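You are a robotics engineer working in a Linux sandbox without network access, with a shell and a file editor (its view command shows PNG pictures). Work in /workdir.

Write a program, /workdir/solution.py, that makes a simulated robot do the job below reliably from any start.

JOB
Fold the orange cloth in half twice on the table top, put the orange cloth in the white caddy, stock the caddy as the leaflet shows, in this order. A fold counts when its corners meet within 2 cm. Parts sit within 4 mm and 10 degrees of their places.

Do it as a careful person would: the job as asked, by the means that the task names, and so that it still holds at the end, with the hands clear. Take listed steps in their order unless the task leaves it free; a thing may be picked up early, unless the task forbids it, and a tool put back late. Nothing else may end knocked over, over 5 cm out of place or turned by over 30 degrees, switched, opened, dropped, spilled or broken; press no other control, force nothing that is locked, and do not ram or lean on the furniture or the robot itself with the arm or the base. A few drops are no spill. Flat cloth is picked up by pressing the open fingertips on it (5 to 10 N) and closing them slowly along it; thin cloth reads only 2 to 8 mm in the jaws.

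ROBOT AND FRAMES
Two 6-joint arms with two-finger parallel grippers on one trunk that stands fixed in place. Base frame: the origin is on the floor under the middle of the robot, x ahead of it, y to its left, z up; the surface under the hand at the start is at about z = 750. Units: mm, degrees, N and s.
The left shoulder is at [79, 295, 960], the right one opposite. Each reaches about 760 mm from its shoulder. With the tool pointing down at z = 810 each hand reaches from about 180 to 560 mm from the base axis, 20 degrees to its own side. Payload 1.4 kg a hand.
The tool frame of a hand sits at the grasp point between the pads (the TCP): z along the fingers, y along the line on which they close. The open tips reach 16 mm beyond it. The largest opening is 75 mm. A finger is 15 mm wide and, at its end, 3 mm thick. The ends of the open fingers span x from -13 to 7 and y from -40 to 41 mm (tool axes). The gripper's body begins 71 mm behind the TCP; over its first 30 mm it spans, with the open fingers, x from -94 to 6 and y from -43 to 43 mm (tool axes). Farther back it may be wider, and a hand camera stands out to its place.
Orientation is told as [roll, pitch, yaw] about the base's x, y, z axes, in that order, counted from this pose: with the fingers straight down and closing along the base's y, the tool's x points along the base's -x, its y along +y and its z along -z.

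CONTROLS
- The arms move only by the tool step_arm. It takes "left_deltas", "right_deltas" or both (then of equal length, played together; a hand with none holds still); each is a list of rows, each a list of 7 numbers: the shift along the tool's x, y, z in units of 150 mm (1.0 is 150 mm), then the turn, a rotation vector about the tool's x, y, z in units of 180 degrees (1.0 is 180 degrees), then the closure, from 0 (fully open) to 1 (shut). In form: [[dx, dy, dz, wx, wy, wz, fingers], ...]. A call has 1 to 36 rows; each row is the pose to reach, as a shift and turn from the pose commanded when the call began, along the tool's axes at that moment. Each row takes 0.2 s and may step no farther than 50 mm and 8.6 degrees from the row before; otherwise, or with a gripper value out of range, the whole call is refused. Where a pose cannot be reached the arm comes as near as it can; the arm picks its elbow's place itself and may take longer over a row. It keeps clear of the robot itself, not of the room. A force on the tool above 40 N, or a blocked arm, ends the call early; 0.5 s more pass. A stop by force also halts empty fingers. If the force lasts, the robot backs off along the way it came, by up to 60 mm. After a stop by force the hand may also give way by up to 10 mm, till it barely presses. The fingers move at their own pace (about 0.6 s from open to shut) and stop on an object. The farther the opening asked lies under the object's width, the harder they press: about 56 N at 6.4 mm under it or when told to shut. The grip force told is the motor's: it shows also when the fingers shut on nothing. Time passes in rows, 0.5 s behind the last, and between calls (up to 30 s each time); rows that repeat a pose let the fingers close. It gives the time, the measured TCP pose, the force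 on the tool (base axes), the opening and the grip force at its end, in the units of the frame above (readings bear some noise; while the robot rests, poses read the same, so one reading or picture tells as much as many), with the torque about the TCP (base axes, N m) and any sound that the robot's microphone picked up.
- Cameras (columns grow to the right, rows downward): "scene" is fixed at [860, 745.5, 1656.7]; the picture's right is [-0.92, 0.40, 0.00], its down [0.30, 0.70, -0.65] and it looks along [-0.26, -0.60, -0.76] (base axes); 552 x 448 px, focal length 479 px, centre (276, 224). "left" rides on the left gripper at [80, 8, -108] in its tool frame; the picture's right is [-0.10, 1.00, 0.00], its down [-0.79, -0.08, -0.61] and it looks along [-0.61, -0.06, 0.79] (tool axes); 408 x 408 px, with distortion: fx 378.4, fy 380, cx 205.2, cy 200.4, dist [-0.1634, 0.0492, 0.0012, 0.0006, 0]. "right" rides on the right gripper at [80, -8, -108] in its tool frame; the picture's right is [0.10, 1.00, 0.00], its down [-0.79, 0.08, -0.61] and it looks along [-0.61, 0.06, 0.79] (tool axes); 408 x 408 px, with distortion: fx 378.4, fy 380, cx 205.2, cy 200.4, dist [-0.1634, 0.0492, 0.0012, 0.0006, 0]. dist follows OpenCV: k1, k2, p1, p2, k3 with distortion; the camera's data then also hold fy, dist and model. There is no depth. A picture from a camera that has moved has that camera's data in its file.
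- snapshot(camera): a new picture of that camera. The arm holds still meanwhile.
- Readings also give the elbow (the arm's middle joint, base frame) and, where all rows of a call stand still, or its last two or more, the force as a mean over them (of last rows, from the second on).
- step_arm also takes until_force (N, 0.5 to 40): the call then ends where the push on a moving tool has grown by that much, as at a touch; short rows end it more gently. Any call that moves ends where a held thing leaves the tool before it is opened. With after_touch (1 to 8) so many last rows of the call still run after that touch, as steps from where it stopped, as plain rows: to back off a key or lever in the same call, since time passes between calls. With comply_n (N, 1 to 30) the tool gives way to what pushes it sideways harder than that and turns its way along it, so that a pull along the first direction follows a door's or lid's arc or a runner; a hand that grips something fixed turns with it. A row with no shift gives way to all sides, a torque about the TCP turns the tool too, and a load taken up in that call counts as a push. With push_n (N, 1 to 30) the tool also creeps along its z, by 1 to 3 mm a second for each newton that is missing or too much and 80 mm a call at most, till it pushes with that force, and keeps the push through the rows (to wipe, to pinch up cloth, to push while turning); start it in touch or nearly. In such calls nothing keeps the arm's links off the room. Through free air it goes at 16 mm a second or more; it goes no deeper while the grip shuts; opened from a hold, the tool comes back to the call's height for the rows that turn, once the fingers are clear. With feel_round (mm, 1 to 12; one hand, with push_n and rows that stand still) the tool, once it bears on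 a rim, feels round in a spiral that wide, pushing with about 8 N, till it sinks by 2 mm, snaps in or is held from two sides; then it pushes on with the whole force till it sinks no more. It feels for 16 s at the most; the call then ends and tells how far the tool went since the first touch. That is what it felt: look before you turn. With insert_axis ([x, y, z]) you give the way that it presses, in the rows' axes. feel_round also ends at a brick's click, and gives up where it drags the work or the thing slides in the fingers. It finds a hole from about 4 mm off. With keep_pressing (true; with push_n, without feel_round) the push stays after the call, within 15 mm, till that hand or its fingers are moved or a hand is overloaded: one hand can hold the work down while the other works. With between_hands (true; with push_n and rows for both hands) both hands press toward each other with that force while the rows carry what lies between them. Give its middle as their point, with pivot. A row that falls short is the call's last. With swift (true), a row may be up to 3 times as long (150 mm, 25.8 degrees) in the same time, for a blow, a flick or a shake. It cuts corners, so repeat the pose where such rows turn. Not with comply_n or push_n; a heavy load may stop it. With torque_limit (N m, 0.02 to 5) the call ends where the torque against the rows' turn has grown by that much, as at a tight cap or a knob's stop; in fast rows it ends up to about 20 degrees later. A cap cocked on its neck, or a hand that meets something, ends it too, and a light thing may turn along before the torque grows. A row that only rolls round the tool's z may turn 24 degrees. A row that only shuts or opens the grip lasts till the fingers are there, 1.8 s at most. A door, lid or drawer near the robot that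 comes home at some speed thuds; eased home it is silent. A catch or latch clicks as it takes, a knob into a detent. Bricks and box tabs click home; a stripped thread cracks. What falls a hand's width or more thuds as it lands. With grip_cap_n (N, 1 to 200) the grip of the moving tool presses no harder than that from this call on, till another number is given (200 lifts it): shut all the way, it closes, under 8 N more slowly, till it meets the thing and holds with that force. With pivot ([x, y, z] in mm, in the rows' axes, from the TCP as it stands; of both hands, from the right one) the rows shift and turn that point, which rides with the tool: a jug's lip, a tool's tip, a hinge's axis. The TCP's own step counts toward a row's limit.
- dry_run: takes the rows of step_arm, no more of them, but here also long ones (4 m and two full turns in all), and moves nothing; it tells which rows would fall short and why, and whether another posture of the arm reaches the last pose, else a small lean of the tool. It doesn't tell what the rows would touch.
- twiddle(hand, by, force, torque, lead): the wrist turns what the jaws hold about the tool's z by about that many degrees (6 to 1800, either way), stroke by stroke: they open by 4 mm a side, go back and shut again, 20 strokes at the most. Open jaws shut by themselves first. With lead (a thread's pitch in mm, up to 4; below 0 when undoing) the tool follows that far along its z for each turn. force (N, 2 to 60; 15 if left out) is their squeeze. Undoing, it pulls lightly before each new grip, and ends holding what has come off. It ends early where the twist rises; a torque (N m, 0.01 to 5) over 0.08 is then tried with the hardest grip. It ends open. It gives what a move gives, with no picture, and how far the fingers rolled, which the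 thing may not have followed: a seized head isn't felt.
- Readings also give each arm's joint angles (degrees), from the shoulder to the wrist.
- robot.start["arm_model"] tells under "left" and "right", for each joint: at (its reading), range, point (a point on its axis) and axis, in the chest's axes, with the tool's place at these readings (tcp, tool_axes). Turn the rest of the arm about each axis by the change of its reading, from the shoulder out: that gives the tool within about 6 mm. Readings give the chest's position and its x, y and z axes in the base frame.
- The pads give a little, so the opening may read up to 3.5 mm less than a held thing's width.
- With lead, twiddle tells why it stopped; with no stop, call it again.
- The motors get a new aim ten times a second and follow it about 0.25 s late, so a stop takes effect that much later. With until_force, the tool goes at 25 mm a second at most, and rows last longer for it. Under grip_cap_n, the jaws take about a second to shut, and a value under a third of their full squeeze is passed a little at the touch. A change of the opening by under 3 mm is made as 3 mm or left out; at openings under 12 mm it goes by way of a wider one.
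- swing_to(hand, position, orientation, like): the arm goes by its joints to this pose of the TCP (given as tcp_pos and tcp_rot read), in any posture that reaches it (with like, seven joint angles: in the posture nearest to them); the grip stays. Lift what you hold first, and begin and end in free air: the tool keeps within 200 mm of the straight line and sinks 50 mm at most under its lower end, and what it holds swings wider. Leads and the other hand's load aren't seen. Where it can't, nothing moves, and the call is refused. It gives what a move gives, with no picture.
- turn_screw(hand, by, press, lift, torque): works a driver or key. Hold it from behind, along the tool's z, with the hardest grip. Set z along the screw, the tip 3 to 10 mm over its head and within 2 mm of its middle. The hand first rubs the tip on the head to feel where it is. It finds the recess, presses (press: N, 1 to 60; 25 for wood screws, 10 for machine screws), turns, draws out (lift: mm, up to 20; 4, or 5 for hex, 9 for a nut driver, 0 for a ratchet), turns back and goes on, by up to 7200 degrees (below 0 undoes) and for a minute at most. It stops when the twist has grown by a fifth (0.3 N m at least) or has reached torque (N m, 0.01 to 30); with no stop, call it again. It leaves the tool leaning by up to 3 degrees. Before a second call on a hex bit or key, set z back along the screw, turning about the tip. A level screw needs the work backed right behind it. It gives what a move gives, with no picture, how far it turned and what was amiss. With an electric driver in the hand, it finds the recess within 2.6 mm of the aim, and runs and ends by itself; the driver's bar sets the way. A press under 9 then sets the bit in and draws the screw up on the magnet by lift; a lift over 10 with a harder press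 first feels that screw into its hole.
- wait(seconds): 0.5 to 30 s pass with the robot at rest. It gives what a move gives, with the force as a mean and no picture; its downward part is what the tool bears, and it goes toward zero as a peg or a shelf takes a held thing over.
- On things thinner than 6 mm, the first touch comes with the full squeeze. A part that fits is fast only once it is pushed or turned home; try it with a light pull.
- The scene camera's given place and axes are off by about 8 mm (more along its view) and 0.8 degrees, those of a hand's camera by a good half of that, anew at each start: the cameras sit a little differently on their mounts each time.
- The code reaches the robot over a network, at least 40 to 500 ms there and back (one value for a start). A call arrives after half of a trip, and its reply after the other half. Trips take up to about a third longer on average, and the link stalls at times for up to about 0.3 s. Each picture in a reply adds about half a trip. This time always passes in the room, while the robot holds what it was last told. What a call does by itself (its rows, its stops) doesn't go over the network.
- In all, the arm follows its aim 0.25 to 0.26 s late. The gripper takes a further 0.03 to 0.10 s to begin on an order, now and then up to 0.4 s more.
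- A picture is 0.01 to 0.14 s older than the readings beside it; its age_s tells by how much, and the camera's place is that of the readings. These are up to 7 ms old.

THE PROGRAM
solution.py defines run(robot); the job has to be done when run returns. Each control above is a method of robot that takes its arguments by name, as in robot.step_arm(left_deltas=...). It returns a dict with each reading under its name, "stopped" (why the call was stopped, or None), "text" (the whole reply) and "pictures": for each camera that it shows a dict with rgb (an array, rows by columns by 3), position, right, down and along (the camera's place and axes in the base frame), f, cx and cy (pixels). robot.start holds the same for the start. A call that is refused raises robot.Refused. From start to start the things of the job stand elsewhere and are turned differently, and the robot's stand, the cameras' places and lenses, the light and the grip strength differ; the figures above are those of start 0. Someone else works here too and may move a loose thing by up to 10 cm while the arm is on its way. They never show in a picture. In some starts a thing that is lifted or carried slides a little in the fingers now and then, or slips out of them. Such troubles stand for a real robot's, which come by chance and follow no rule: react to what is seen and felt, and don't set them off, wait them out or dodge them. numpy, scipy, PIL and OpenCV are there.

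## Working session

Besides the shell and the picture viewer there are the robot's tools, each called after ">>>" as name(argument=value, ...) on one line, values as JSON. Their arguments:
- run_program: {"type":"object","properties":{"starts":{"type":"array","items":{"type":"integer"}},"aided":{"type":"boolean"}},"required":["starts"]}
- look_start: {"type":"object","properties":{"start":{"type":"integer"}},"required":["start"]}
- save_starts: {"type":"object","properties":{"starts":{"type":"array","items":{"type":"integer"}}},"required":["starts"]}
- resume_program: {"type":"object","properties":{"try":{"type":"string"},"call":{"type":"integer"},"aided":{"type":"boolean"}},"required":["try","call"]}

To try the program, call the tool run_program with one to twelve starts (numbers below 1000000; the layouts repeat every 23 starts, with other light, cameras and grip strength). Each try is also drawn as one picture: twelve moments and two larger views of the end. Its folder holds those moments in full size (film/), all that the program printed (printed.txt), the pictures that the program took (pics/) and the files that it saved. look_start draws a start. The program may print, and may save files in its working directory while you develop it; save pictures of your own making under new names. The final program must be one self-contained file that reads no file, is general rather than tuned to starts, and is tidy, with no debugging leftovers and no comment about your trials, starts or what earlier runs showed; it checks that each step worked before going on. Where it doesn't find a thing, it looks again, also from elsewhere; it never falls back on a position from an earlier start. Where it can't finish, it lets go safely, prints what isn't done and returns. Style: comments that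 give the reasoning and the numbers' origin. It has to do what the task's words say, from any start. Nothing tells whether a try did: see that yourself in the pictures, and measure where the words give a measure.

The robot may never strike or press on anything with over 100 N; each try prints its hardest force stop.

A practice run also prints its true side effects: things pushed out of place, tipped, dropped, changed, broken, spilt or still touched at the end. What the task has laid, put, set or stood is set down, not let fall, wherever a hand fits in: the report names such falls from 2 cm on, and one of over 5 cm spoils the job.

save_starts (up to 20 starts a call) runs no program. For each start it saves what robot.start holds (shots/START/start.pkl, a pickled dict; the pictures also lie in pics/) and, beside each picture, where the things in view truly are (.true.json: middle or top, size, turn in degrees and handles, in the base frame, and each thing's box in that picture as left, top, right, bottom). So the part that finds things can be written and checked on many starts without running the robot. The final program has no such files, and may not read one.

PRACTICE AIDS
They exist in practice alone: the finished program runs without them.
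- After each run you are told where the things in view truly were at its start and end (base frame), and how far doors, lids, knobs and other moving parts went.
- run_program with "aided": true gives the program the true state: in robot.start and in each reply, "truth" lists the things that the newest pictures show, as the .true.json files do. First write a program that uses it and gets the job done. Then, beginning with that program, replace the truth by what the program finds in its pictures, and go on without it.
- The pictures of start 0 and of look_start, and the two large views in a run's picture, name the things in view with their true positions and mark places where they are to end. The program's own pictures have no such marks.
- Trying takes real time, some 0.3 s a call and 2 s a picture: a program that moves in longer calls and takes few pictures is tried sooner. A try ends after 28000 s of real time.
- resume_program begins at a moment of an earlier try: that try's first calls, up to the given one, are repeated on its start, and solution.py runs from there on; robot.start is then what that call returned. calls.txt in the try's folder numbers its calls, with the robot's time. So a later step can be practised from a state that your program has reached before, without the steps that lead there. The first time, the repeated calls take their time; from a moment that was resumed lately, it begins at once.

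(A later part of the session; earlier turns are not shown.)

```bash
cd /workdir; for s in 2645 2658 2664; do echo == $s; ls runs/067_start$s; grep -a "@@" runs/067_start$s/log.txt | cut -c1-60 | tr '\n' '|'; echo; tail -4 runs/067_start$s/log.txt | cut -c1-200; done; awk '$1>120 && $1<171' runs/067_start2648/log.txt | grep -av "^ *File\|^    \| route \|vantage" | cut -c1-200
```

```text
== 2645
log.txt
pics
printed.txt
solution.py
  42.5 c22 @@ found|  66.3 c37 @@ clear| 160.2 c81 @@ F1 1 [8, 15]| 258.2 c123 @@ F2 0 [7, 8, 2, 7, 6, 7]| 304.9 c152 @@ in 1 [27, 7, 6, 25, 13, 24]| 334.8 c168 @@ drawn| 394.2 c211 @@ spr|
 394.2 c211 route (17, np.float64(0.0)) 0.01s
 397.8 c212   go r 13 [484.7 127.  103.9] e [-2.1 -1.3 -7.1] [-0.8  0.5  0.6] F [3.3 1.8 0.4] gap 73.6  
 397.8 c213 PIC 59 right stock
 397.8 c213 ## check refill bottle 0.49 [482.  129.7   6. ] [-2.   1.9  0. ] 6.0 0.6s
== 2658
log.txt
pics
printed.txt
solution.py
  57.6 c25 @@ found|  83.8 c40 @@ clear| 179.3 c80 @@ F1 1 [1, 1]| 258.2 c120 @@ F2 0 [6, 2, 27, 32, 30, 29]| 307.9 c148 @@ in 1 [11, 79, 34, 60, 70, 41]| 335.4 c164 @@ drawn| 362.1 c182 @@ spr| 386.5 c200 @@ ref|
 400.9 c209 ## in_hand True [ 9.8 -0.7 57.7] -166.4 [393.5 134.1  71.1] 0.1s
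 400.9 c209 ## sight_seat (array([ 5.3, -2.2,  0. ]), array([396.6, 142.3,   4. ])) 0.0s
 402.7 c210   go l 4 [395.8 137.6  93.5] e [-2.3  0.1 -4.8] [ 0.3  0.7 -0. ] F [ 0.9 -0.7 -0.2] gap 34.3  
 402.7 c211 PIC 63 left stock
== 2664
log.txt
pics
printed.txt
solution.py
  51.6 c22 @@ found|  79.2 c37 @@ clear| 216.0 c94 @@ F1 1 [4, 8]| 295.7 c126 @@ F2 1 [6, 9, 4, 10, 6, 2]| 347.6 c152 @@ in 1 [16, 4, 4, 15, 5, 12]| 381.1 c168 @@ drawn| 414.9 c189 @@ spr|
 449.1 c210   go r 4 [376.6 198.8  83.1] e [-1.1 -1.2 -1.6] [-0.   0.1 -0.3] F [ 0.1 -0.2 -0.5] gap 34.6  
 450.9 c211   go r 5 [373.8 196.8  84.9] e [-1.4  1.4 -0.8] [ 0.  -0.2  0.1] F [ 0.5 -0.7  0.1] gap 34.6  
 452.7 c212   go r 5 [373.7 198.7  86.5] e [-0.3  1.5  1. ] [ 0.1 -0.3 -0.1] F [-0.1 -0.1  0.6] gap 34.6  
 455.0 c213   go r 6 [373.9 199.8  66.7] e [ 0.7 -1.  -0. ] [-0.  -0.  -0.2] F [ 0.6  0.  -0.3] gap 34.6  
 120.4 c61   go l 7 [313.9 -60.2 180.1] e [-0.6  0.2  1.2] [-0.2  0.2  0.3] F [ 1.9 -1.9  0.5] gap 74.9  
 120.4 c62 PIC 16 left measure
 120.4 c62 see_edge True 0.02s
 120.4 c62 corner (-1,) [138.3 -12.5]
 120.4 c62 corner (1,) [390.  -17.8]
 120.4 c62 ## measure [138.3 -12.5 390.  -17.8] T 143,-12,1 392,-18,-1 390,229,3 155,226,3 0.1s
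 120.4 c62 ## choose 12.9 0.5s
 124.6 c63   go l 15 [161.7 -12.8  76.7] e [-3.3  1.5 -1.4] [ 0.6  0.6 -0.3] F [ 1.5 -0.4 -0.4] gap 56.8  
 128.6 c64   go r 17 [372.5  -7.2  76.8] e [-4.6 -1.5 -1.3] [-0.4  0.9  0.1] F [ 0.3 -0.3  1.1] gap 63.7  
 128.6 c65 PIC 17 left scoop
 128.6 c65 see_edge True 0.02s
 128.6 c65 corner (-1,) [137.4 -13.6]
 128.6 c65 corner (1,) None
 128.6 c66 PIC 18 right scoop
 128.6 c66 see_edge True 0.01s
 128.6 c66 corner (-1,) [130.3 -11.2]
 128.6 c66 corner (1,) None
 128.6 c67 PIC 19 right g
 128.6 c67 ## has_moved False 0.0s
 130.9 c68   go l 7 [163.5 -13.8  -8.1] e [-5.8  0.4 -4.2] [ 0.   1.2 -0.1] F [-0.7  0.2  1.4] gap 56.8  
 130.9 c68   go r 7 [370.8  -5.7  -3.6] e [-2.5 -1.4  0.2] [-0.3  0.3 -0.1] F [-0.7 -1.1  1.5] gap 63.7  
 133.7 c69   go l 10 [158.6   9.3  13.7] e [ 1.1 -0.1 -0.1] [-0.  -0.4  0. ] F [-2.1  0.7  0.6] gap 30.4  
 133.7 c69   go r 10 [367.7   9.3  13.9] e [-0.6  1.   0.1] [ 0.2 -0.2  0.2] F [ 0.5  2.1 -2.5] gap 34.0  
 135.1 c70   go l 4 [161.4  -6.    2.7] e [-4.2  1.4 -4.2] [ 0.1  0.6 -0. ] F [0.5 0.  1. ] gap 14.5  
 135.1 c70   go r 4 [365.3  -4.2   9.4] e [0.3 3.3 2.4] [ 0.7 -0.   0.3] F [-0.4 -2.4  0.8] gap 16.8  
 136.2 c71   grip [('l', 0, 2.6), ('r', 0, 2.3)] {'grip_cap_n': 200} 
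 136.2 c71 ## scoop True [('l', -1, array([ 40., -20.,   1.]), 2.6, array([160.6,  -2.4,   6.1]), array([-23.2, -11.6])), ('r', 1, array([ 35., -40.,   1.]), 2.3, array([365.3,  -3.7,   9.8]), array([
 136.2 c72 PIC 20 left scoop
 136.2 c72 STATE scooped 20 T 141,-4,9 390,-10,21 390,229,3 155,226,3
 138.2 c73   go l 6 [161.   -8.5  48.2] e [ 2.7 -1.8  3. ] [-0.6 -1.1 -0.2] F [-0.6  0.7 -1. ] gap 2.6  
 138.2 c73   go r 6 [363.9 -10.7  46.9] e [ 1.  -0.6  1.8] [-0.  -0.8 -0.3] F [ 0.4  1.8 -1.2] gap 2.3  
 142.7 c74   go l 17 [163.2 -47.  107.7] e [-2.3  0.3 -2.2] [-0.1  0.7 -0.1] F [0.4 0.5 1.9] gap 2.6  
 142.7 c74   go r 17 [366.4 -44.3 111.3] e [-1.  -1.8  1.4] [-0.5  0.  -0.2] F [-0.1  0.5  1.3] gap 2.3  
 142.7 c74   contrive {'l': (([162., 139., 105.]), ([-13.,   2.,  -5.]), 0.0), 'r': (([364., 139., 105.]), ([ -8.,   2., -11.]), 0.0)}
 142.7 c74   contrive {'l': (([162., 178., 110.]), ([-5.,  1., -5.]), 0.0), 'r': (([364., 178., 110.]), ([-5., -2., -7.]), 0.0)}
 142.7 c74   contrive {'l': (([162., 156.,  97.]), ([-10.,   1.,  -3.]), 0.0), 'r': (([364., 156.,  97.]), ([-13.,  -3.,  -6.]), 0.0)}
 142.7 c74   contrive {'r': (([364., 135.,  85.]), ([-27.,  -4.,  -7.]), 0.0)}
 147.9 c75   go l 20 [163.5 129.7  77.8] e [-4.6  2.3 -7. ] [0.4 1.6 0.3] F [ 3.1 -1.7 -0.4] gap 2.3  
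 147.9 c75   go r 20 [362.8 138.7  86.4] e [ 3.3 -1.5  1.3] [-0.1 -0.9 -0.7] F [-1.7 -0.9  0.3] gap 2.3  
 147.9 c75   contrive {'r': (([364., 112.,  79.]), ([-25.,  -0.,  -4.]), 0.0)}
 147.9 c75   contrive {'l': (([161.,  84.,  72.]), ([ 8.,  1., -2.]), 0.0), 'r': (([365.,  86.,  72.]), ([-43.,  -1., -17.]), 0.0)}
 150.6 c76   go l 10 [161.7  84.4  70.3] e [-0.2 -1.3 -1.6] [-0.3  0.3  0.2] F [ 2.4 -2.2 -0.4] gap 2.3  
 150.6 c76   go r 10 [364.5  90.4  74.3] e [ 3.6 -2.7  2.4] [-0.5 -0.6 -0.5] F [-1.9 -1.   0.2] gap 2.3  
 150.6 c77 PIC 21 left g
 150.6 c77 see_edge True 0.01s
 150.6 c77 ## rim_below 215 T 143,84,73 384,108,87 372,-4,9 134,31,3 0.0s
 150.6 c78 PIC 22 right g
 150.6 c78 see_edge True 0.01s
 150.6 c78 ## rim_below 143 T 143,84,73 384,108,87 372,-4,9 134,31,3 0.0s
 150.6 c78 corner (-1,) [128.8  30.4]
 150.6 c78 corner (1,) [368.6  -5.5]
 150.6 c78 ## seek {-1: array([128.8,  30.4]), 1: array([368.6,  -5.5])} 0.2s
 150.6 c78   contrive {'l': (([157.,  88.,  68.]), ([18.,  0.,  3.]), 0.0), 'r': (([349.,  57.,  68.]), ([-56.,   1., -10.]), 0.0)}
 150.6 c78   contrive {'l': (([157.,  75.,  48.]), ([19.,  0.,  3.]), 0.0), 'r': (([349.,  44.,  48.]), ([-59.,   1., -13.]), 0.0)}
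 150.6 c78   contrive {'l': (([157.,  61.,  28.]), ([18.,  0.,  3.]), 0.0), 'r': (([349.,  30.,  28.]), ([-63.,   1., -13.]), 0.0)}
 150.6 c78   contrive {'l': (([157.,  54.,  12.]), ([19., -0.,  3.]), 0.0), 'r': (([349.,  23.,  12.]), ([-61.,   2., -15.]), 0.0)}
 154.6 c79   go l 15 [157.3  51.6  10.4] e [-1.8  2.  -1.4] [0.4 0.4 0.1] F [-0.3 -0.1  2. ] gap 2.3  
 154.6 c79   go r 15 [348.4  23.2  15.4] e [0.6 0.5 3.3] [ 0.5  0.4 -0.7] F [1.4 0.  1.5] gap 2.3  
 154.6 c79   contrive {'l': (([157.,  54.,  12.]), ([19., -0.,  3.]), 0.0), 'r': (([349.,  23.,  12.]), ([-61.,   2., -15.]), 0.0)}
 155.6 c80   go l 2 [155.7  55.6  13.8] e [2.1 0.4 1.7] [-0.1 -0.4  0.1] F [-1.7 -0.1  0.8] gap 2.3  
 155.6 c80   go r 2 [350.3  23.1  15.2] e [-0.8 -0.5  3.1] [-0.2  0.6 -0.5] F [-1.4 -0.9  0.6] gap 2.3  
 155.6 c81 PIC 23 left let_go
 155.6 c81 STATE laid [(([155.7,  55.6,  13.8]), ([-23.2, -11.6]), ([ 47.7, -18.5,   0.9])), (([350.3,  23.1,  15.2]), ([ 24.7, -13.8]), ([-34.4, -10.9,   1.5]))] 23 T 139,60,14 364,45,30 373,-3,9 132
 155.6 c81   contrive {'l': (([157.,  60.,  22.]), ([10., -0.,  2.]), 0.0)}
 155.6 c81   contrive {'l': (([159.,  61.,  29.]), ([16., -0.,  2.]), 0.0)}
 155.6 c81   contrive {'l': (([159.,  39.,  31.]), ([16.,  0.,  2.]), 0.0)}
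 155.6 c81   contrive {'l': (([159.,  25.,  76.]), ([16.,  0.,  2.]), 0.0)}
 159.0 c82   go l 13 [161.8  20.5  82.1] e [0.3 0.5 1.9] [ 0.3 -0.3 -0.4] F [ 1.1 -1.2 -0.8] gap 49.8  
 159.0 c82   go r 13 [333.9 -13.   58.8] e [-1.3 -1.1  0.2] [-0.1  0.1  0.4] F [ 2.   0.4 -0.4] gap 50.2  
 159.0 c83 PIC 24 left let_go
 159.0 c83 STATE free 24 T 133,48,9 341,-11,16 334,-21,9 129,32,3
 159.0 c83 ## lay {-1: array([134.3,  34.8]), 1: array([374.1,   1.5])} 0.4s
 163.5 c84   go r 19 [777.7 253.6 237.8] e [-1.   0.4  3.5] [-0.7 -0.2  0.4] F [ 0.2 -1.1  1.1] gap 50.2  
 167.7 c85   go l 18 [ 324.3 -125.5  295.5] e [-1.   0.6  2.7] [-0.6 -0.3 -0. ] F [ 0.5  0.5 -2. ] gap 74.9  
 167.7 c86 PIC 25 left measure
 167.7 c86 see_edge True 0.02s
 167.7 c86 corner (-1,) [129.   34.1]
 167.7 c86 corner (1,) [330.4 -17.5]
 170.0 c87   go l 7 [ 158.  -112.4  249.4] e [-1.7  2.9 -0.6] [0.5 0.5 0.5] F [-2.7  0.8 -2. ] gap 74.9  
 170.0 c88 PIC 26 left measure
 170.0 c88 see_edge True 0.02s
 170.0 c88 corner (-1,) [126.7  33.3]
 170.0 c88 corner (1,) [340.1 -22. ]
 170.0 c88 ## measure [126.7  33.3 340.1 -22. ] T 133,48,9 341,-11,16 334,-21,9 129,32,3 0.2s
 170.0 c88 @@ F1 0 [17, 12]
 170.0 c88 TROUBLE Traceback (most recent call last):
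 170.0 c88 ## choose 3.0 0.4s
 170.0 c88 ## choose 51312.4 0.3s
 170.0 c88 ## choose 2.9 0.4s
 170.0 c88 ## choose 53386.7 0.4s
 170.0 c88 ## choose 2.7 0.4s
 170.0 c88 ## choose 55159.7 0.4s
 170.0 c88 ## plan_turn 22.0 3.0 -1 left [50. 10.  1.] [60.  19.1 -1. ] 2.2s
 170.0 c88 ## choose 630.3 0.4s
 170.0 c88 ## choose 97698.2 0.4s
 170.0 c88 ## choose 544.8 0.4s
 170.0 c88 ## choose 97939.4 0.4s
 170.0 c88 ## choose 317.0 0.4s
 170.0 c88 ## choose 97285.6 0.5s
 170.0 c88 ## plan_turn 40.0 317.0 1 left [30.  0. -1.] [55.  29.1  1. ] 2.5s
```

```bash
cd /workdir; cat src/25_shape.py
```

```text
# ------------------------------------------------------------------ keeping clear

# The hand as balls (x, y, z, radius) in tool axes, after pictures of it. For a finger, y counts
# outward from its pad.
FINGER_BALLS = np.array([(x, out, z, r) for z, out, r, xs in (
    (13, 1.5, 3, (-2, 4)), (0, 2, 4, (-13, -4, 4)), (-15, 3, 5, (-22, -9, 4)), (-32, 5, 7, (-32, -14, 4)),
    (-50, 9, 10, (-55, -35, -15, 3)), (-61, 12, 12, (-92, -72, -50, -25, 0))) for x in xs], float)
BODY_BALLS = np.array([*[(x, y, -78, 16) for x in (-80, -44, -8) for y in (-30, 0, 30)],
                       *[(-44, 0, z, 31) for z in (-105, -135, -165, -185)], (-82, 0, -100, 25),
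                       *[(x, 0, -108, 8) for x in (0, 20, 40, 60)], (80, 0, -108, 24)], float)
# Behind the wrist, as far as dry_run keeps the other arm off: its motor, its link, the forearm and the elbow.
# Rows give the way back along upper arm, forearm and link, the way across the link, and the radius.
ARM_BALLS = np.array([(0, 0, 0, 70, 34), (0, 0, 0.6 * WRIST_LINK, 0, 48),
                      *[(0, s, WRIST_LINK, 0, 40 if s < 250 else 75) for s in range(0, 260, 50)]])
TIP_BALLS = 10    # so many of the first balls are the fingers' ends
FINGERTIPS = vec(2, 0, 16)
SIGHT = unit(vec(-0.42, 0, 0.91))    # tool axes: the middle of what the camera sees past the open fingers
# Where a hand waits: drawn back to its own side, out of the other's way and of the scene camera's view.
PARKED = {"left": (vec(230, 470, 1000), tool(20, 20)), "right": (vec(230, -470, 1000), tool(-20, 20))}


def body(arm, pose, gap):
    """The hand, its load and the forearm as balls in the base frame."""
    finger = FINGER_BALLS + vec(0, gap / 2, 0, 0)
    hand = np.vstack([np.stack([finger, finger * vec(1, -1, 1, 1)], 1).reshape(-1, 4), BODY_BALLS, arm.load])
    q = inverse(arm.side, pose)
    ways = np.concatenate([links(q), links(q + vec(0, 0, 0, 90, 0, 0))[..., 2:, :]], -2)
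    forearm = (pose[0] + pose[1] @ WRIST_IN_TOOL)[..., None, :] - ARM_BALLS[:, :4] @ ways
    centres = np.concatenate([pose[0][..., None, :] + hand[:, :3] @ pose[1].swapaxes(-1, -2), forearm], -2)
    radii = np.broadcast_to(np.r_[hand[:, 3], ARM_BALLS[:, 4]], centres.shape[:-1])
    return np.concatenate([centres, radii[..., None]], -1)


def clearance(balls, others):
    """For each ball, the air between it and the nearest of the others."""
    a, b = balls[..., :3], others[..., :3]
    squares = (a * a).sum(-1)[..., None] + (b * b).sum(-1)[..., None, :] - 2 * a @ b.swapaxes(-1, -2)
    return (np.sqrt(np.maximum(squares, 0)) - others[..., None, :, 3]).min(-1) - balls[..., 3]


def box(pose, xs, ys, zs):
    """A box over these ranges in a pose's frame, as its middle's pose and its half sizes."""
    low, high = np.array([xs, ys, zs], float).T
    return (carried(pose, (low + high) / 2), pose[1]), (high - low) / 2


def off_box(balls, pose, half):
    beyond = abs((balls[..., :3] - pose[0]) @ pose[1]) - half
    return norm(np.maximum(beyond, 0)) + np.minimum(beyond.max(-1), 0) - balls[..., 3]


def placed(point, axes, anchor=FINGERTIPS):
    """The pose with these axes that brings `anchor` (tool axes) to `point`."""
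    place = point - (axes @ anchor[..., None])[..., 0]
    return place, np.broadcast_to(axes, (*place.shape, 3))


def fingertips(arm):
    return carried(arm.pose, FINGERTIPS)


class Room:
    """What the hands keep clear of, by name: boxes, and things made of balls. Its frame has its origin
    on the table's near edge, x along that edge to the right and y into the table."""

    def __init__(self, arms):
        self.arms, self.frame = arms, None
        self.berth = 0    # mm that are kept from the things over and above the margins
        base = np.zeros(3), np.eye(3)
        # The robot's beam and turrets reach as far as dry_run lets a hand come. Until the table has
        # been searched, the hands stay above bottle height.
        self.boxes = {"beam": [box(base, (-100, 173), (-440, 440), (755, 858))],
                      "unknown": [box(base, (0, 2000), (-2000, 2000), (0, TABLE_Z + 125))]}
        self.things = {"turrets": np.array([(*place[:2], z, 75) for place in TURRET.values() for z in (880, 940)])}

    def at(self, x, y, z=0.0):
        return carried(self.frame, np.stack(np.broadcast_arrays(x, y, z), -1))

    def local(self, points):
        return (points - self.frame[0]) @ self.frame[1]

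    def other(self, arm):
        return next(other for other in self.arms.values() if other is not arm)

    def air(self, balls, but=()):
        """For each ball of a hand, the air around it. The fingers' ends may touch the table."""
        gaps = [clearance(balls, np.vstack([thing for name, thing in self.things.items() if name not in but])) - self.berth]
        for name, boxes in self.boxes.items():
            for one in boxes if name not in but else ():
                gaps.append(off_box(balls, *one))
                if name == "table":
                    gaps[-1] += 4    # its height is well known
                    gaps[-1][..., :TIP_BALLS] = 100
        return np.min(gaps, 0)

    def misfits(self, arm, pose, gap, but=(), margin=10):
        """By how much a pose comes too near to the joints' limits and to all that is not named in `but`."""
        balls, other, q = body(arm, pose, gap), self.other(arm), arm.joints(pose)
        # The robot refuses to come near its beam, and goes by the motors' readings.
        beam = off_box(body(arm, forward(arm.side, q), gap), *self.boxes["beam"][0]).min(-1, keepdims=True)
        out = [6 - joint_room(q), (margin - self.air(balls, but)) / 3, 2 * (3 - beam) * ("beam" not in but)]
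        if other.side not in but:
            out.append(crowding(balls, body(other, other.pose, other.gap)))
        return np.maximum(np.concatenate(out, -1), 0)

    def strain(self, *args, **options):
        return (self.misfits(*args, **options) ** 2).sum(-1)

    def contrive(self, wishes, gap, like):
        """Turns each hand as little as need be about its fingertips, so that it is within reach and clear;
        least readily about the line on which it closes, which would twist the cloth. A wish is (point, axes)
        by arm. Returns the poses by arm."""
        but = [arm.side for arm in wishes]

        def poses(x):
            return {arm: placed(point, axes @ turn(x[..., 3 * i:3 * i + 3]))
                    for i, (arm, (point, axes)) in enumerate(wishes.items())}

        def misses(x):
            tried = poses(x)
            out = [x / np.tile((40, 10, 20), len(wishes)), *[self.misfits(arm, pose, gap, but) for arm, pose in tried.items()]]
            if len(tried) == 2:
                out.append(crowding(*[body(arm, pose, gap) for arm, pose in tried.items()]))
            return np.concatenate(out, -1)

        def slope(step):
            tried = misses(start + step + 0.01 * np.eye(len(step) + 1, len(step), -1))
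            return (tried[1:] - tried[0]).T / 0.01

        start = np.concatenate([turn_of(axes.T @ like[arm][1]) for arm, (_, axes) in wishes.items()])
        fit = least_squares(lambda step: misses(start + step), 0 * start, slope, x_scale=10, ftol=1e-3, max_nfev=25)
        return poses(start + fit.x)

    def route(self, arm, goal, but=()):
        """The clearest of the ways that rise, go over by the joints and come down, and its strain."""
        start, gap = arm.pose, max(arm.gap, arm.opening)
        ends = self.strain(arm, stacked([start, goal]), gap, but, margin=18).max()    # no way avoids these

        def rise(pose, height, back, aside):
            way = Z - back * pose[1][:, 2] * vec(1, 1, 0) - back * toward(arm.bearing(pose[0]))
            way += aside * toward(heading(pose[0] - self.other(arm).pose[0]))
            q = arm.joints(shifted(pose, np.outer(np.linspace(0, height, int(height / 25) + 1), way)), 16)
            # Where the wrist would come near a limit, the hand leans instead.
            q[:, 3:] = np.clip(q, np.minimum(JOINT_LOW + 6, q[0]), np.maximum(JOINT_HIGH - 6, q[0]))[:, 3:]
            return list(zip(*flawed(arm.side, q, arm.flaws)))

        best = (np.inf, None, None)
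        asides = (0,) if self.other(arm).side in but else (0, 0.9)
        weights = vec(1, 1, 900, 200) / 150
        for up, down, back, aside in sorted(grid(*[(0, 45, 95, 150, 210)] * 2, (0, 0.35), asides), key=weights.dot):
            detour = weights @ (up, down, back, aside)
            if best[0] < detour + 0.3:
                break
            first, last = rise(start, up, back, aside), rise(goal, down, back, aside)[::-1]
            way = [*first[1:], *arm.arc(first[-1], last[0]), *last[1:]]
            strains = self.strain(arm, stacked(way), gap, but, margin=18)
            # Going straight up or down beside a thing is safe at any distance, crossing is not.
            strain = max(strains.max() - ends, 0) + strains[len(first) - 1:-len(last)].sum()
            best = min(best, (strain + detour, strain, way), key=lambda option: option[0])
        return best[2], best[1]

    def travel(self, arm, goal, but=(), opening=None, speed=230, ask=True):
        """Takes a hand through free air to a pose; an empty other hand that is in the way is parked."""
        other = self.other(arm)
        way, strain = self.route(arm, goal, (*but, other.side))
        if crowding(body(arm, stacked(way), arm.gap), body(other, other.pose, other.gap)).any():
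            if ask and not len(other.load):
                self.park(other, ask=False)
            way, strain = self.route(arm, goal, but)
        if strain > 300:
            raise Trouble(f"the {arm.side} hand has no clear way")
        stopped = arm.move(*way, speed=speed, opening=opening)
        if stopped == "out of reach":    # the robot finds the arms too near to each other
            self.step_aside(arm)
            stopped = arm.move(*self.route(arm, goal, but)[0], speed=speed)
        if stopped:
            raise Trouble(f"the {arm.side} hand was stopped on its way: {stopped}")

    def step_aside(self, arm):
        """Moves a hand by 60 mm to where it has the most room."""
        poses = placed(arm.pose[0] + 60 * unit(grid((-1, 0, 1), (-1, 0, 1), (0.3, 1))), arm.pose[1], np.zeros(3))
        arm.move(chosen(poses, self.strain(arm, poses, arm.gap, margin=25).argmin()), speed=100)

    def park(self, arm, ask=True):
        if apart(arm.pose, PARKED[arm.side])[0] > 40:
            self.travel(arm, PARKED[arm.side], ask=ask)


def crowding(balls, others):
    """By how much two arms are too near. The robot's own check refuses moves from about 15 mm on, and goes
    by the motors' readings."""
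    return np.maximum(40 - clearance(balls, others), 0) / 3
```

```bash
cd /workdir; free -m; nproc; dmesg 2>/dev/null | tail -5; cat src/65_kit.py
```

```text
               total        used        free      shared  buff/cache   available
Mem:            3984         341        3683          13         167        3643
Swap:              0           0           0
2


# ------------------------------------------------------------------ handling the parts

SEEN = 0.27    # a part that is there shows 0.35 to 0.9 of its edges, a wrong guess under 0.25
# Tool axes: the place on the pads where a part's axis is to lie. A lying part is taken nearer to the
# fingertips, which then stay off the table.
PAD, PAD_END = vec(-3, 0, 0), vec(0, 0, 8)
# Heights at which a part is gripped: on its straight flank, with the fingertips just above a hole's rim.
GRIP_HEIGHTS = {"spray": 58, "refill bottle": 57, "water bottle": 57, "funnel": 62, "brush": 62}
SEARCHED = 285    # mm from the table's edge: the strip in which the things of the job stand
CLOTH_END = 500    # the cloth, and the hands that slide it, stay to the left of this
CLOTH_WORK = vec(538, 70)    # a camera at the cloth's right corner would touch a bottle that stands within this
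NO_LOAD = np.zeros((0, 4))


class Cramped(Trouble):
    """No hand has the room to take a part."""


class Crowded(Trouble):
    """No free place is known for a part."""


class Awkward(Trouble):
    """A part cannot be brought to its goal as it is held."""


def backed(pose, distance):
    return pose[0] - distance * pose[1][..., 2], pose[1]


def stands(pose):
    return pose[1][2, 2] > 0.9


class Kit:
    """Finds the five parts, and carries them."""

    def __init__(self, survey):
        self.survey, self.room, self.arms = survey, survey.room, list(survey.arms.values())
        self.parts = [Part(name) for name in OUTLINES]
        self.views, self.seated = [], []
        self.level = np.zeros((0, 3))    # places where a bottle can stand
        self.cloth_to_fold = True
        self.arm = self.part = self.hold = None    # who carries what, and its pose in the hand

    def note(self, part, pose):
        part.pose = pose
        self.room.things.pop(part.name, None)
        if pose is not None:
            self.room.things[part.name] = part.balls()

    def others(self, part):
        return [other for other in self.parts if other is not part and other.pose is not None]

    def balls(self):
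        return np.vstack([NO_LOAD, *[part.balls() for part in self.others(None)]])

    def check(self, part, view, pose, slack=10):
        """The pose near a guess at which a part rests, and the share of its edges that the picture shows."""
        pose = part.resting(pose[0], pose[1][:, 2])
        spread = (slack, slack, 3, 0.5, 0.5) if stands(pose) else (slack, 3, slack, 0.8, 12)
        pose, share = part.fit(view, pose, spread, self.others(part), (HOLE_DEPTH + 1) * (stands(pose) and part.slim))
        if share > SEEN:
            self.see_level(part, view, pose)
        # One picture tells the distance poorly: the part is where the sight meets its resting height.
        rest, sight = part.resting(pose[0], pose[1][:, 2]), unit(carried(pose, part.length / 2 * Z) - view.pose[0])
        return shifted(rest, at_height(sight, 0) * (rest[0] - pose[0])[2] / sight[2] * (sight[2] < -0.4)), share

    def see_level(self, part, view, pose):
        """Notes whether a part rests on the brown table, on the cloth or on the grey board."""
        if stands(pose):
            points = pose[0] + (part.radii[0] + 5) * toward(np.arange(0, 360, 15))
        else:
            points = carried(pose, grid(vec(-1, 1) * (part.radius + 4), [0], np.linspace(0, 60, 12)))
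        points[:, 2] = TABLE_Z + BOARD / 2
        seen = view.shows(view.project(points)) & (view.pose[0][2] > TABLE_Z + 0.4 * norm(points - view.pose[0]))
        for one, place in [(part, pose), *[(other, other.pose) for other in self.others(part)]]:
            seen &= ~one.covers(points, view.pose[0], place)
        if seen.sum() > 3:
            brown = pick(cv2.GaussianBlur(warmth(view), (0, 0), 1.0), view.project(points[seen]))
            part.level = np.median(np.select([brown < 0.6, brown < 4.2], [BOARD, 0], 3.5))

    def recognise(self, part, views):
        """A part's likeliest pose in the pictures, or None, and whether two of them agree on it."""
        places = self.room.at(*grid(np.arange(-250, TABLE_END, 4), np.arange(-8, SEARCHED + 10, 4)).T)
        places = places[np.any([view.shows(view.project(places + 40 * Z)) for view in views], 0)]
        best = (SEEN + 0.05, None, False)
        for lying in (False, True):
            part.level = BOARD / 2
            guess = part.search(views, places, lying)
            fits = sorted((self.check(part, view, guess, 5) for view in views), key=lambda fit: -fit[1])[:2]
            shares = [share for _, share in fits if share >= 0] or [0]
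            if np.mean(shares) > best[0] and self.room.local(carried(fits[0][0], part.length / 2 * Z))[1] < SEARCHED + 10:
                agreed = len(shares) == 2 and shares[1] > 0.7 * SEEN
                best = np.mean(shares), blend(fits[0][0], fits[1][0], 0.5 * agreed), agreed
                if best[0] > 0.6:
                    break
        return best[1:]

    def find(self, parts, x=520):
        """Looks along the table, first around x, until these parts are found."""
        for part in parts:
            self.note(part, None)
        # An unknown part may stand anywhere.
        self.room.boxes["unknown"] = [box(self.room.frame, (-600, TABLE_END), (0, 900), (0, 125))]
        areas = [self.room.at(*grid((middle - 125, middle + 125), (10, 250), (40,)).T) for middle in
                 np.minimum(x + vec(0, 0, 0, -150, -150, 100, 100, -350, -350, -550, -550), TABLE_END - 110)]
        self.views, hinted = [], None
        while areas and len(self.views) < 16 and any(part.pose is None for part in parts):
            # What one picture alone has shown is looked at next, but not twice running.
            hinted = None if hinted is None else carried(hinted, grid((-40, 40), (-40, 40), (0, 100)))
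            area = areas.pop(0) if hinted is None else hinted
            for arm in sorted(self.arms, key=lambda arm: norm(area.mean(0) - TURRET[arm.side])):
                pose = self.survey.vantage(arm, area, 380 if hinted is None else 320, self.views[-2:])
                if pose is not None:
                    self.room.travel(arm, pose, ("unknown",) * bool(fingertips(arm)[2] < TABLE_Z + 125), FULL_GAP)
                    self.views.append(self.survey.picture(arm))
                    break
            followed, hinted = hinted is not None, None
            for part in parts:
                if part.pose is None and len(self.views) >= 2:
                    pose, agreed = self.recognise(part, self.views[-4:])
                    self.note(part, pose if agreed else None)
                    hinted = hinted if agreed or followed or pose is None else pose
        del self.room.boxes["unknown"]
        if any(part.pose is None for part in parts):
            raise Trouble("not found: " + ", ".join(part.name for part in parts if part.pose is None))
        self.see_places()

    def begin(self):
        # Behind the strip stand other things: low ones first, then sprayers and a carton, and on the
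        # left the leaflet.
        frame, brush = self.room.frame, self.parts[-1]
        self.room.boxes["behind"] = [box(frame, (190, TABLE_END), (SEARCHED, 900), (0, 75)),
                                     box(frame, (190, TABLE_END), (400, 900), (0, 135)),
                                     box(frame, (-600, 190), (370, 900), (0, 300))]
        self.find(self.parts)
        if brush.upright:    # it stands near the right end of a block, which may be turned by 15 degrees
            self.room.boxes["holder"] = [box((at_height(brush.pose[0], TABLE_Z), frame[1]), (-96, 30), (-35, 35), (0, 38))]

    def ratings(self, arm, poses, gap, part, up, back):
        """How ill each of many poses suits the hand, together with the ways `up` from it and `back` to where
        it looks with open fingers; inf where it cannot be."""
        costs = np.full(len(poses[0]), np.inf)
        rooms = joint_room(arm.joints(poses))
        tried = np.flatnonzero(rooms.min(1) > 3)
        poses, but = chosen(poses, tried), (part.name, self.room.other(arm).side)
        misfits = np.hstack([self.room.misfits(arm, pose, width, but) for pose, width in
                             ((poses, gap), (shifted(poses, up * Z), gap), (backed(poses, back), min(gap + 20, FULL_GAP)))])
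        cramped = (np.maximum(25 - rooms[tried], 0) ** 2).sum(1) / 400
        tips = body(arm, poses, gap)[:, :TIP_BALLS]
        fits = (misfits.max(1, initial=0) < 2) & ((tips[..., 2] - tips[..., 3]).min(1, initial=np.inf) > TABLE_Z + 3)
        costs[tried] = np.where(fits, (misfits ** 2).sum(1) / 3 + cramped, np.inf)
        return costs

    def opening(self, part):
        return 2 * part.radius + 18

    def reach_in(self, part, height):
        """How far the hand goes forward from where it looks to where it grips."""
        return part.length - height + 32 if part.upright else 65

    def plan(self, part, goals, heights):
        """The arm, the grip (as a pose of the hand in the part's frame) and the one of the goals that best
        let the part be taken and set down; or None."""
        # Tilts count from the part's length. The camera sees a held part and its hole best when the
        # hand leans a little; a part that stays lying is best taken from above.
        if stands(goals[0]):
            tilts, azimuths = np.arange(-65, 66, 13 if part.upright else 5), np.arange(0, 360, 9)
            awkward = ((tilts - 15) / 40) ** 2
        else:
            tilts, azimuths = np.r_[-130:-49:5, 50:131:5], np.r_[72:109:4.5, 252:289:4.5]
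            awkward = ((abs(tilts) - 90) / 40) ** 2
        grips = grid(heights, tilts, azimuths)
        local = placed(grips[:, :1] * Z, tool(grips[:, 2], grips[:, 1]), PAD if part.upright else PAD_END)
        best, way_in = (np.inf, None), self.reach_in(part, min(heights))
        for arm in self.arms:
            taking = self.ratings(arm, compose(part.pose, local), self.opening(part), part, 45, way_in).reshape(-1, len(azimuths))
            useful = np.flatnonzero(np.repeat(np.isfinite(taking.min(1)), len(azimuths)))
            for rank, goal in enumerate(goals if len(useful) else ()):
                setting = np.full(len(grips), np.inf)
                setting[useful] = self.ratings(arm, compose(goal, chosen(local, useful)), self.opening(part) - 6, part,
                                               70 if part.upright else 45, way_in)
                setting = setting.reshape(taking.shape)
                costs = (taking + (setting.min(1, keepdims=True) if stands(goal) else setting)).ravel()
                costs += np.interp(grips[:, 1], tilts, awkward) + 0.3 * rank
                if costs.min() < best[0]:
                    best = costs.min(), (arm, chosen(local, costs.argmin()), goal)
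        return best[1]

    def take(self, part, goals, heights):
        """Grips a part and lifts it. Returns the one of the goals that it is to go to."""
        least = SEEN
        for _ in range(6):
            plan = self.plan(part, goals, heights)
            if plan is None:
                raise Cramped(f"no hand can take the {part.name} and set it down")
            arm, local, goal = plan
            way_in, before = self.reach_in(part, local[0][2]), part.pose
            self.room.travel(arm, backed(compose(before, local), way_in), (), min(self.opening(part) + 20, FULL_GAP))
            pose, share = self.check(part, self.survey.picture(arm), before)
            if share < least:
                self.find([part], self.room.local(before[0])[0])
                if apart(before, part.pose)[0] < 20:    # it is there, but shows little from where the hand comes
                    least /= 2
                continue
            self.note(part, pose)
            if apart(before, pose)[0] > 15:
                continue
            grasp = compose(pose, local)
            if not arm.move(backed(grasp, way_in - 10), backed(grasp, 18), speed=110, opening=self.opening(part)):
                arm.move(grasp, speed=50)
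                arm.settle(grasp, 2.5, 1)
                grip({arm: [0] * 3}, grip_cap_n=45)
                if -7 < arm.gap - 2 * part.radius < 1.5:    # the pads give, and the spray is thinner beside its label
                    # The pads have centred the part between them; its x axis is taken along theirs.
                    place, axes = relative(arm.pose, pose)
                    axis, start = unit(axes[:, 2] * vec(1, 0, 1)), arm.pose
                    if not arm.move(shifted(start, 12 * Z), shifted(start, 45 * Z), speed=60, free=False):
                        if part.upright and not part.slim:
                            self.level = np.vstack([self.level, pose[0]])
                        self.note(part, None)
                        self.arm, self.part = arm, part
                        self.holding((place * vec(1, 0, 1), np.c_[np.cross(Y, axis), Y, axis]))
                        return goal
                    arm.move(shifted(arm.pose, -6 * Z), speed=30, free=False)    # it slid out: let it stand again
                grip({arm: [self.opening(part)] * 2})
            arm.move(backed(arm.pose, way_in), speed=100)
        raise Trouble(f"the {part.name} could not be gripped")

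    def holding(self, hold):
        self.hold = hold
        self.arm.load = NO_LOAD if hold is None else self.part.balls(hold)
        if hold is None:
            self.arm = self.part = None

    @property
    def held(self):
        return compose(self.arm.pose, self.hold)

    def in_hand(self, view, felt=False):
        """Corrects the held part's pose by a picture. Returns whether the part was seen. Its depth in
        the grip is kept unless it has clearly slid; if that depth was `felt`, it is kept anyway."""
        part, arm = self.part, self.arm
        others = self.others(part)
        pose, height = self.held, norm(self.hold[0])
        if part.slim:
            likeness(view, pale=True)    # its thin end takes on the white of the caddy below
            pose, share = part.fit(view, part.swung(view, pose, height), (1, 1.5, 0.8, 1, 1), others)
        else:
            pose, share = part.fit(view, pose, (8, 1.5, 0.8, 1, 5), others)
        if not felt and part.radius > 10:
            slid, slid_share = part.fit(view, pose, (4, 1.5, 10, 1, 4), others)
            if slid_share > share and norm(slid[0] - pose[0]) > 8:
                pose, share = slid, slid_share
        if 0 <= share < SEEN:
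            guesses = [compose(arm.pose, compose((np.zeros(3), about(Y, tilt)), compose(self.hold, (-slide * Z, np.eye(3)))))
                       for slide, tilt in grid((0, 20, 40), (0, 15, -15))]
            other, other_share = max((part.fit(view, guess, (8, 1.5, 10, 1, 8), others) for guess in guesses),
                                     key=lambda fit: fit[1])
            if other_share > share + 0.15:
                pose, share = other, other_share
        if share > 0.6 * SEEN:
            self.holding(relative(arm.pose, part.swung(view, pose, height) if part.slim else pose))
        return share > 0.6 * SEEN

    def settings(self, foot):
        """The hand's poses all around that stand the held part on `foot`, and how ill each suits it."""
        arm = self.arm
        poses = compose((foot, about(Z, np.arange(0, 360, 3.0))), inverted(self.hold))
        arm.load = NO_LOAD
        but = (self.room.other(arm).side,)
        costs = sum(self.room.strain(arm, pose, self.opening(self.part) - 6, but)
                    for pose in (poses, backed(poses, 50), shifted(poses, 50 * Z))) / 3
        self.holding(self.hold)
        # The camera is to see the foot past the other parts.
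        eyes = compose(poses, self.survey.mounts[arm.side])[0][:, None]
        sights = (foot + HOLE_DEPTH * Z + unit(eyes - foot) * np.arange(20, 120, 10)[:, None]) @ np.eye(3, 4)
        costs += 0.7 * (clearance(sights, np.vstack([self.balls(), np.zeros(4)])).min(1) < 4)
        return poses, costs + (np.maximum(25 - joint_room(arm.joints(poses)), 0) ** 2).sum(1) / 400

    def setting(self, foot, like=None):
        """The hand's pose that stands the held part on `foot`, turned as it suits best or as in `like`."""
        if like is not None:
            return compose((foot, about(Z, heading(like[1] @ self.hold[1][:, 1]) - 90)), inverted(self.hold))
        poses, costs = self.settings(foot)
        if costs.min() > 60:
            raise Awkward(f"the hand cannot set the {self.part.name} down as it holds it")
        return chosen(poses, costs.argmin())

    def release(self):
        """Opens the fingers where the part rests, draws back and takes a picture of it."""
        arm, part = self.arm, self.part
        arm.relax()
        pose, height = self.held, norm(self.hold[0])
        grip({arm: [arm.gap + 6, self.opening(part) - 6]})
        self.holding(None)
        self.note(part, part.resting(pose[0], pose[1][:, 2]))
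        start = arm.pose
        arm.move(backed(start, 15), backed(start, 35), speed=70)
        back, wider = backed(start, self.reach_in(part, height)), min(self.opening(part) + 14, FULL_GAP)
        roomy = self.room.air(body(arm, blend(start, back, 0.8), wider), (part.name,)).min() > 8
        arm.move(back, speed=110, opening=wider if roomy else None)
        return self.survey.picture(arm)

    def see_places(self):
        """Notes the places well to the right of the cloth where the pictures show only board or only wood."""
        spots = self.room.at(*grid(np.arange(490, TABLE_END - 25, 10), np.arange(40, 250, 10), (2,)).T)
        disc = np.vstack([radius * toward(np.arange(0, 360, 20)) for radius in (9, 18, 27)])
        plain, grey = np.zeros((2, len(spots)))
        for view in self.views:
            view = view.without(self.balls())
            seen = view.project(spots[:, None] + disc)
            brown = pick(cv2.GaussianBlur(warmth(view), (0, 0), 1.5), seen)
            even = (abs(brown + 0.4) < 1.2).all(1) | (abs(brown - 3.3) < 2.2).all(1)
            plain += np.where(even, 1, -1) * view.shows(seen).all(1)
            grey += (0.6 - brown.mean(1)) * (even & view.shows(seen).all(1))
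        spots[:, 2] = TABLE_Z + BOARD * (grey > 0)
        self.level = np.unique(np.vstack([self.level, spots[plain > 0]]).round(), axis=0)

    def seek_places(self):
        """Looks at the table's right end from a new side, with an empty hand."""
        area = self.room.at(*grid((550, TABLE_END - 15), (20, 240)).T)
        arm = min((arm for arm in self.arms if arm is not self.arm), key=lambda arm: norm(area.mean(0) - TURRET[arm.side]))
        self.views.append(self.survey.look(arm, area, 340, earlier=self.views[-3:]))
        self.see_places()

    def cloth_is_gone(self):
        """Where its right edge lay, the table is bare and level."""
        self.cloth_to_fold = False
        self.level = np.vstack([self.level, self.room.at(385, np.arange(40, 250, 10))])

    def free_spots(self, part):
        """Up to five level places for a part, as poses, with the most room around them."""
        air = self.room.air(np.c_[self.level + 35 * Z, np.full(len(self.level), 18)], ("table", part.name))
        places = self.room.local(self.level)[:, :2]
        air[(places < CLOTH_WORK + 30).all(1) & self.cloth_to_fold] = 0
        rating = np.minimum(air, 50) - abs(places[:, 0] - 540) / 20
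        spots = []
        for index in np.argsort(-rating):
            if air[index] > 8 and all(norm(self.level[index] - other) > 35 for other in spots):
                spots.append(self.level[index])
        if not spots:
            raise Crowded("there is no free place to stand a bottle")
        return [(spot, np.eye(3)) for spot in spots[:5]]

    def clear(self, part):
        """Stands a bottle on a free place, if it lies or is in the way of the work on the cloth."""
        if self.part is None:
            if part.pose is None:
                self.find([part])
            if part.upright and (self.room.local(part.pose[0])[:2] > CLOTH_WORK).any():
                return
        goals = self.free_spots(part)
        if self.part is None:
            heights = GRIP_HEIGHTS[part.name] - (vec(0) if part.upright else vec(5, 17))
            if not part.upright and self.plan(part, goals, heights) is None:
                self.lay_out(part, lambda: self.plan(part, self.free_spots(part), heights))
            goals = [self.take(part, self.free_spots(part), heights)]
        self.set_down(goals)

    def lay_out(self, part, suits):
        """Moves a lying part to where a hand can take it aslant, as `suits` tells for the place noted."""
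        start, middle = part.pose, part.length / 2 * Z
        flanks = [height for height in (14, 27, 40, 47, 54) if np.interp(height, part.heights, part.radii) > part.radius - 2.5]
        for x, y in ((330, 130), (260, 100), (650, 170), (530, 90), (70, 90), self.room.local(carried(start, middle))[:2]):
            goals = []
            for angle in range(0, 360, 30):
                goal = placed(self.room.at(x, y, part.radius + 2), along(toward(angle)), middle)
                self.note(part, goal)
                if self.room.air(part.balls(), (part.name, "table")).min() > 5 and suits():
                    goals.append(goal)
            self.note(part, start)
            if goals and self.plan(part, goals, flanks):
                break
        else:
            raise Cramped(f"no hand can take the lying {part.name}")
        goal = self.take(part, goals, flanks)
        spin = about(Z, heading(goal[1][:, 2]) - heading(self.held[1][:, 2]))
        pose = placed(carried(goal, middle), spin @ self.arm.pose[1], carried(self.hold, middle))
        self.room.travel(self.arm, shifted(pose, 35 * Z), speed=170)
        self.arm.move(shifted(pose, 10 * Z), shifted(pose, -5 * Z), speed=30, free=False)
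        pose, share = self.check(part, self.release(), part.pose)
        self.note(part, pose)

    def make_room(self, part):
        """Sets the nearest standing bottle farther away from a part."""
        def distance(pose):
            return norm((pose[0] - part.pose[0])[:2])

        for other in sorted(self.others(part), key=lambda other: distance(other.pose)):
            if other.upright and not other.slim and other not in self.seated:
                goals = [goal for goal in self.free_spots(other) if distance(goal) > distance(other.pose) + 20]
                goals.sort(key=distance, reverse=True)
                if goals and self.plan(other, goals, (GRIP_HEIGHTS[other.name],)):
                    return self.set_down([self.take(other, goals, (GRIP_HEIGHTS[other.name],))])
        raise Trouble(f"no room can be made around the {part.name}")

    def set_down(self, goals):
        """Stands the held part on the one of these free places that suits the hand best."""
        arm, part = self.arm, self.part
        foot = min((goal[0] for goal in goals), key=lambda foot: self.settings(foot)[1].min())
        pose, part.level = self.setting(foot), foot[2] - TABLE_Z
        self.room.travel(arm, shifted(pose, 40 * Z), speed=170)
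        arm.move(shifted(pose, 25 * Z), speed=60)
        self.in_hand(self.survey.picture(arm))
        pose = self.setting(foot, pose)
        if arm.move(shifted(pose, 12 * Z), shifted(pose, -7 * Z), speed=25, free=False) and (arm.pose[0] - pose[0])[2] > 5:
            self.level = self.level[norm(self.level - foot) > 40]
            raise Trouble(f"the hand cannot come down there with the {part.name}")
        pose, share = self.check(part, self.release(), part.pose)
        self.note(part, pose if share > SEEN else None)
        if share < SEEN:
            raise Trouble(f"the {part.name} does not stand")

    def after_trouble(self):
        """Finds out whether a carried part is still in the hand, and empties a hand that has lost it."""
        if self.views:    # a search was broken off
            self.room.boxes.pop("unknown", None)
        arm = self.arm
        if arm is not None and (arm.gap < 5 or not self.in_hand(self.survey.picture(arm))):
            self.holding(None)
        for arm in self.arms:
            if arm is not self.arm and arm.opening < arm.gap - 2:
                grip({arm: [min(arm.gap + 14, FULL_GAP)] * 2})
                arm.move(backed(arm.pose, 40), speed=80)
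```

```bash
cd /workdir; python tmp/f4.py 067 2>&1 | cut -c1-230; ls runs | cut -d_ -f1 | uniq | tail -12 | tr '\n' ' '
```

```text
fold 1
2645 -1 seen-true [-5. -1.] lying moved [-3.  3.] held-tip [-11.  -6.  22.] hook [-27. -19.] fell [-12. -15.] off [7. 3.] lying [135.  25.] jaws [26.  0.  1.]
2645 1 seen-true [ 0. -2.] lying moved [-2.  0.] held-tip [22.  2.  6.] hook [25. -8.] fell [ -1. -12.] off [ 2. 15.] lying [375.  -2.] jaws [ 28. -31.   1.]
2646 -1 seen-true [1. 0.] lying moved [-1.  1.] held-tip [-28.  -6.  13.] hook [-24. -15.] fell [  1. -13.] off [4. 0.] lying [156.  20.] jaws [24. -9.  1.]
2646 1 seen-true [ 1. -3.] lying moved [-3.  0.] held-tip [20. -6. 15.] hook [ 22. -16.] fell [  6. -19.] off [ 4. 10.] lying [395.  22.] jaws [ 27. -41.   1.]
2648 -1 seen-true [-5. -1.] lying moved [-2.  4.] held-tip [-17.   4.   0.] hook [-23. -12.] fell [ -6. -12.] off [ 4. 16.] lying [134.  31.] jaws [ 48. -18.   1.]
2648 1 seen-true [-3. -2.] lying moved [1. 1.] held-tip [14. 22. 15.] hook [ 25. -14.] fell [-23. -56.] off [ 7. 10.] lying [372.  -4.] jaws [-34. -11.   2.]
2650 -1 seen-true [ 2. -0.] lying moved [-2. -1.] held-tip [-23.  -6.  11.] hook [-22. -15.] fell [-4. -7.] off [ 3. 11.] lying [134.  19.] jaws [  6. -28.   1.]
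2650 1 seen-true [ 2. -1.] lying moved [ 1. -1.] held-tip [14.  4. 10.] hook [ 20. -13.] fell [  0. -15.] off [-2. 16.] lying [373.   2.] jaws [ -0. -36.   1.]
2653 -1 seen-true [-3.  1.] lying moved [-1.  1.] held-tip [-14.  -6.  11.] hook [-19. -15.] fell [  1. -11.] off [4. 7.] lying [149.  15.] jaws [26. -0.  1.]
2653 1 seen-true [-3. -2.] lying moved [0. 0.] held-tip [24. -4. 12.] hook [ 24. -13.] fell [  4. -12.] off [ 5. 19.] lying [390.  18.] jaws [ 28. -30.   1.]
2658 -1 seen-true [-0. -0.] lying moved [-1.  3.] held-tip [-16.  -7.  20.] hook [-22. -13.] fell [ -5. -15.] off [-1.  1.] lying [163.  11.] jaws [26.  1.  1.]
2658 1 seen-true [-5. -3.] lying moved [-3.  0.] held-tip [17. -6. 23.] hook [ 23. -14.] fell [ 18. -17.] off [-1.  0.] lying [402.  33.] jaws [ 27. -40.   1.]
2660 -1 seen-true [-8.  0.] lying moved [2. 2.] held-tip [-13.  -5.  13.] hook [-22. -15.] fell [ -1. -14.] off [ 2. -1.] lying [156.  19.] jaws [25.  1.  1.]
2660 1 seen-true [-10.  -2.] lying moved [-3.  1.] held-tip [28. -4. 13.] hook [ 24. -15.] fell [  7. -17.] off [1. 8.] lying [397.  24.] jaws [ 27. -31.   1.]
2662 -1 seen-true [2. 0.] lying moved [1. 6.] held-tip [-16.  -3.   6.] hook [-19. -12.] fell [  1. -15.] off [3. 5.] lying [146.  11.] jaws [26. 30. -1.]
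2662 1 seen-true [4. 2.] lying moved [-2.  2.] held-tip [14. -6. 13.] hook [ 19. -13.] fell [  2. -10.] off [4. 9.] lying [388.  12.] jaws [ 26. -10.   1.]
2663 -1 seen-true [-6.  0.] lying moved [-1.  1.] held-tip [-16.  -7.  16.] hook [-22. -18.] fell [ -5. -13.] off [4. 4.] lying [141.  26.] jaws [23. 12.  1.]
2663 1 seen-true [-4. -1.] lying moved [0. 0.] held-tip [22. -7. 13.] hook [ 22. -16.] fell [  4. -10.] off [ 0. 15.] lying [380.  -2.] jaws [ 30. -11.   1.]
2664 -1 seen-true [-2. -0.] lying moved [-2.  2.] held-tip [-22.  -5.  13.] hook [-21. -17.] fell [ -1. -11.] off [1. 3.] lying [151.  22.] jaws [22. -9.  1.]
2664 1 seen-true [-3. -3.] lying moved [-4.  2.] held-tip [22. -5. 12.] hook [ 26. -17.] fell [  7. -16.] off [-2.  8.] lying [391.  25.] jaws [ 25. -42.   1.]
2666 -1 seen-true [-2.  0.] lying moved [-1.  2.] held-tip [-18.  -6.  14.] hook [-22. -14.] fell [  2. -14.] off [ 5. -2.] lying [164.   5.] jaws [26.  0.  1.]
2666 1 seen-true [-6. -4.] lying moved [-2.  2.] held-tip [23. -5. 19.] hook [ 25. -15.] fell [ 14. -13.] off [ 3. 11.] lying [403.  31.] jaws [ 27. -40.   1.]
2667 -1 seen-true [-6.  0.] lying moved [-1.  2.] held-tip [-16.  -3.   9.] hook [-22. -12.] fell [  0. -12.] off [3. 3.] lying [154.  17.] jaws [27. -0.  1.]
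2667 1 seen-true [-6. -3.] lying moved [-4. -1.] held-tip [24. -4. 13.] hook [ 20. -13.] fell [  3. -10.] off [ 6. 18.] lying [396.  14.] jaws [ 27. -30.   1.]
[[ -3.   0.  -1.   2. -17.  -5.  12. -22. -15.  -2. -13.   3.   4.]
 [ -3.  -2.  -2.   0.  20.  -2.  14.  23. -14.   3. -17.   2.  12.]]
[[ 3.  1.  1.  2.  5.  3.  6.  2.  2.  4.  2.  2.  5.]
 [ 4.  1.  2.  1.  5.  8.  4.  2.  2. 10. 12.  3.  5.]]
fold 2
2645 1 seen-true [-1. -1.] lying moved [-1. -2.] outer-tip [-24. -12.] inner-tip [-16.  -9.] hook [ 22. -17.] fell [0. 3.] off [-2.  6.] pre [ 3. 14.] jaws [69. 18.  1.]
2646 1 seen-true [5. 0.] lying moved [ 0. -2.] outer-tip [-24. -16.] inner-tip [-22. -17.] hook [ 23. -18.] fell [-3.  0.] off [-1.  4.] pre [ 4. 10.] jaws [70. 15.  1.]
2650 1 seen-true [ 8. -0.] lying moved [ 1. -5.] outer-tip [-54. -10.] inner-tip [-44.  -6.] hook [ 39. -13.] fell [3. 0.] off [-3.  2.] pre [-2. 15.] jaws [69. 19.  1.]
2653 1 seen-true [ 0. -0.] lying moved [ 0. -4.] outer-tip [-30. -14.] inner-tip [-28.  -6.] hook [ 21. -17.] fell [-3.  5.] off [-12.  12.] pre [ 4. 18.] jaws [70. 17.  1.]
2658 1 seen-true [nan nan] lying moved [ 27. -45.] outer-tip [19. -8.] inner-tip [ 19. -10.] hook [-26. -14.] fell [ 0. -1.] off [18. 26.] pre [-1. -2.] jaws [ 31. -42.  -1.]
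2660 1 seen-true [-5. -1.] lying moved [ 1. -4.] outer-tip [-15. -15.] inner-tip [ -8. -17.] hook [ 22. -17.] fell [1. 0.] off [1. 3.] pre [2. 9.] jaws [70. 16.  1.]
2662 1 seen-true [ 4. -0.] lying moved [  4. -26.] outer-tip [-19.  -8.] inner-tip [-19.  -8.] hook [ 21. -18.] fell [-1. -5.] off [5. 8.] pre [ 5. 12.] jaws [47. 18.  1.]
2663 1 seen-true [-4. -1.] lying moved [0. 0.] outer-tip [-40.  -9.] inner-tip [-34.  -3.] hook [ 39. -23.] fell [0. 8.] off [-8. 24.] pre [ 0. 15.] jaws [70. 28.  1.]
2664 1 seen-true [-1. -1.] lying moved [-2. -3.] outer-tip [-25. -16.] inner-tip [-18. -17.] hook [ 22. -21.] fell [-1.  2.] off [-6.  8.] pre [-1. 10.] jaws [70. 16.  1.]
2666 1 seen-true [-1. -2.] lying moved [0. 0.] outer-tip [-19.  -5.] inner-tip [-20.  -4.] hook [ 25. -16.] fell [ 3. -7.] off [-2. 11.] pre [ 6. 11.] jaws [61. 42.  1.]
2667 1 seen-true [-1. -1.] lying moved [-4. -1.] outer-tip [-19. -19.] inner-tip [-17. -14.] hook [ 24. -22.] fell [-1.  0.] off [5. 2.] pre [ 7. 14.] jaws [70. 17.  1.]
[  0.  -1.   2.  -8. -23. -12. -19. -10.  21. -18.  -0.   0.  -0.  10.   2.  11.]
[ 4.  1.  8. 14. 17.  4. 15.  5. 16.  3.  2.  4.  8.  8.  3.  5.]
056 057 058 059 060 061 062 063 064 065 066 067 
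```

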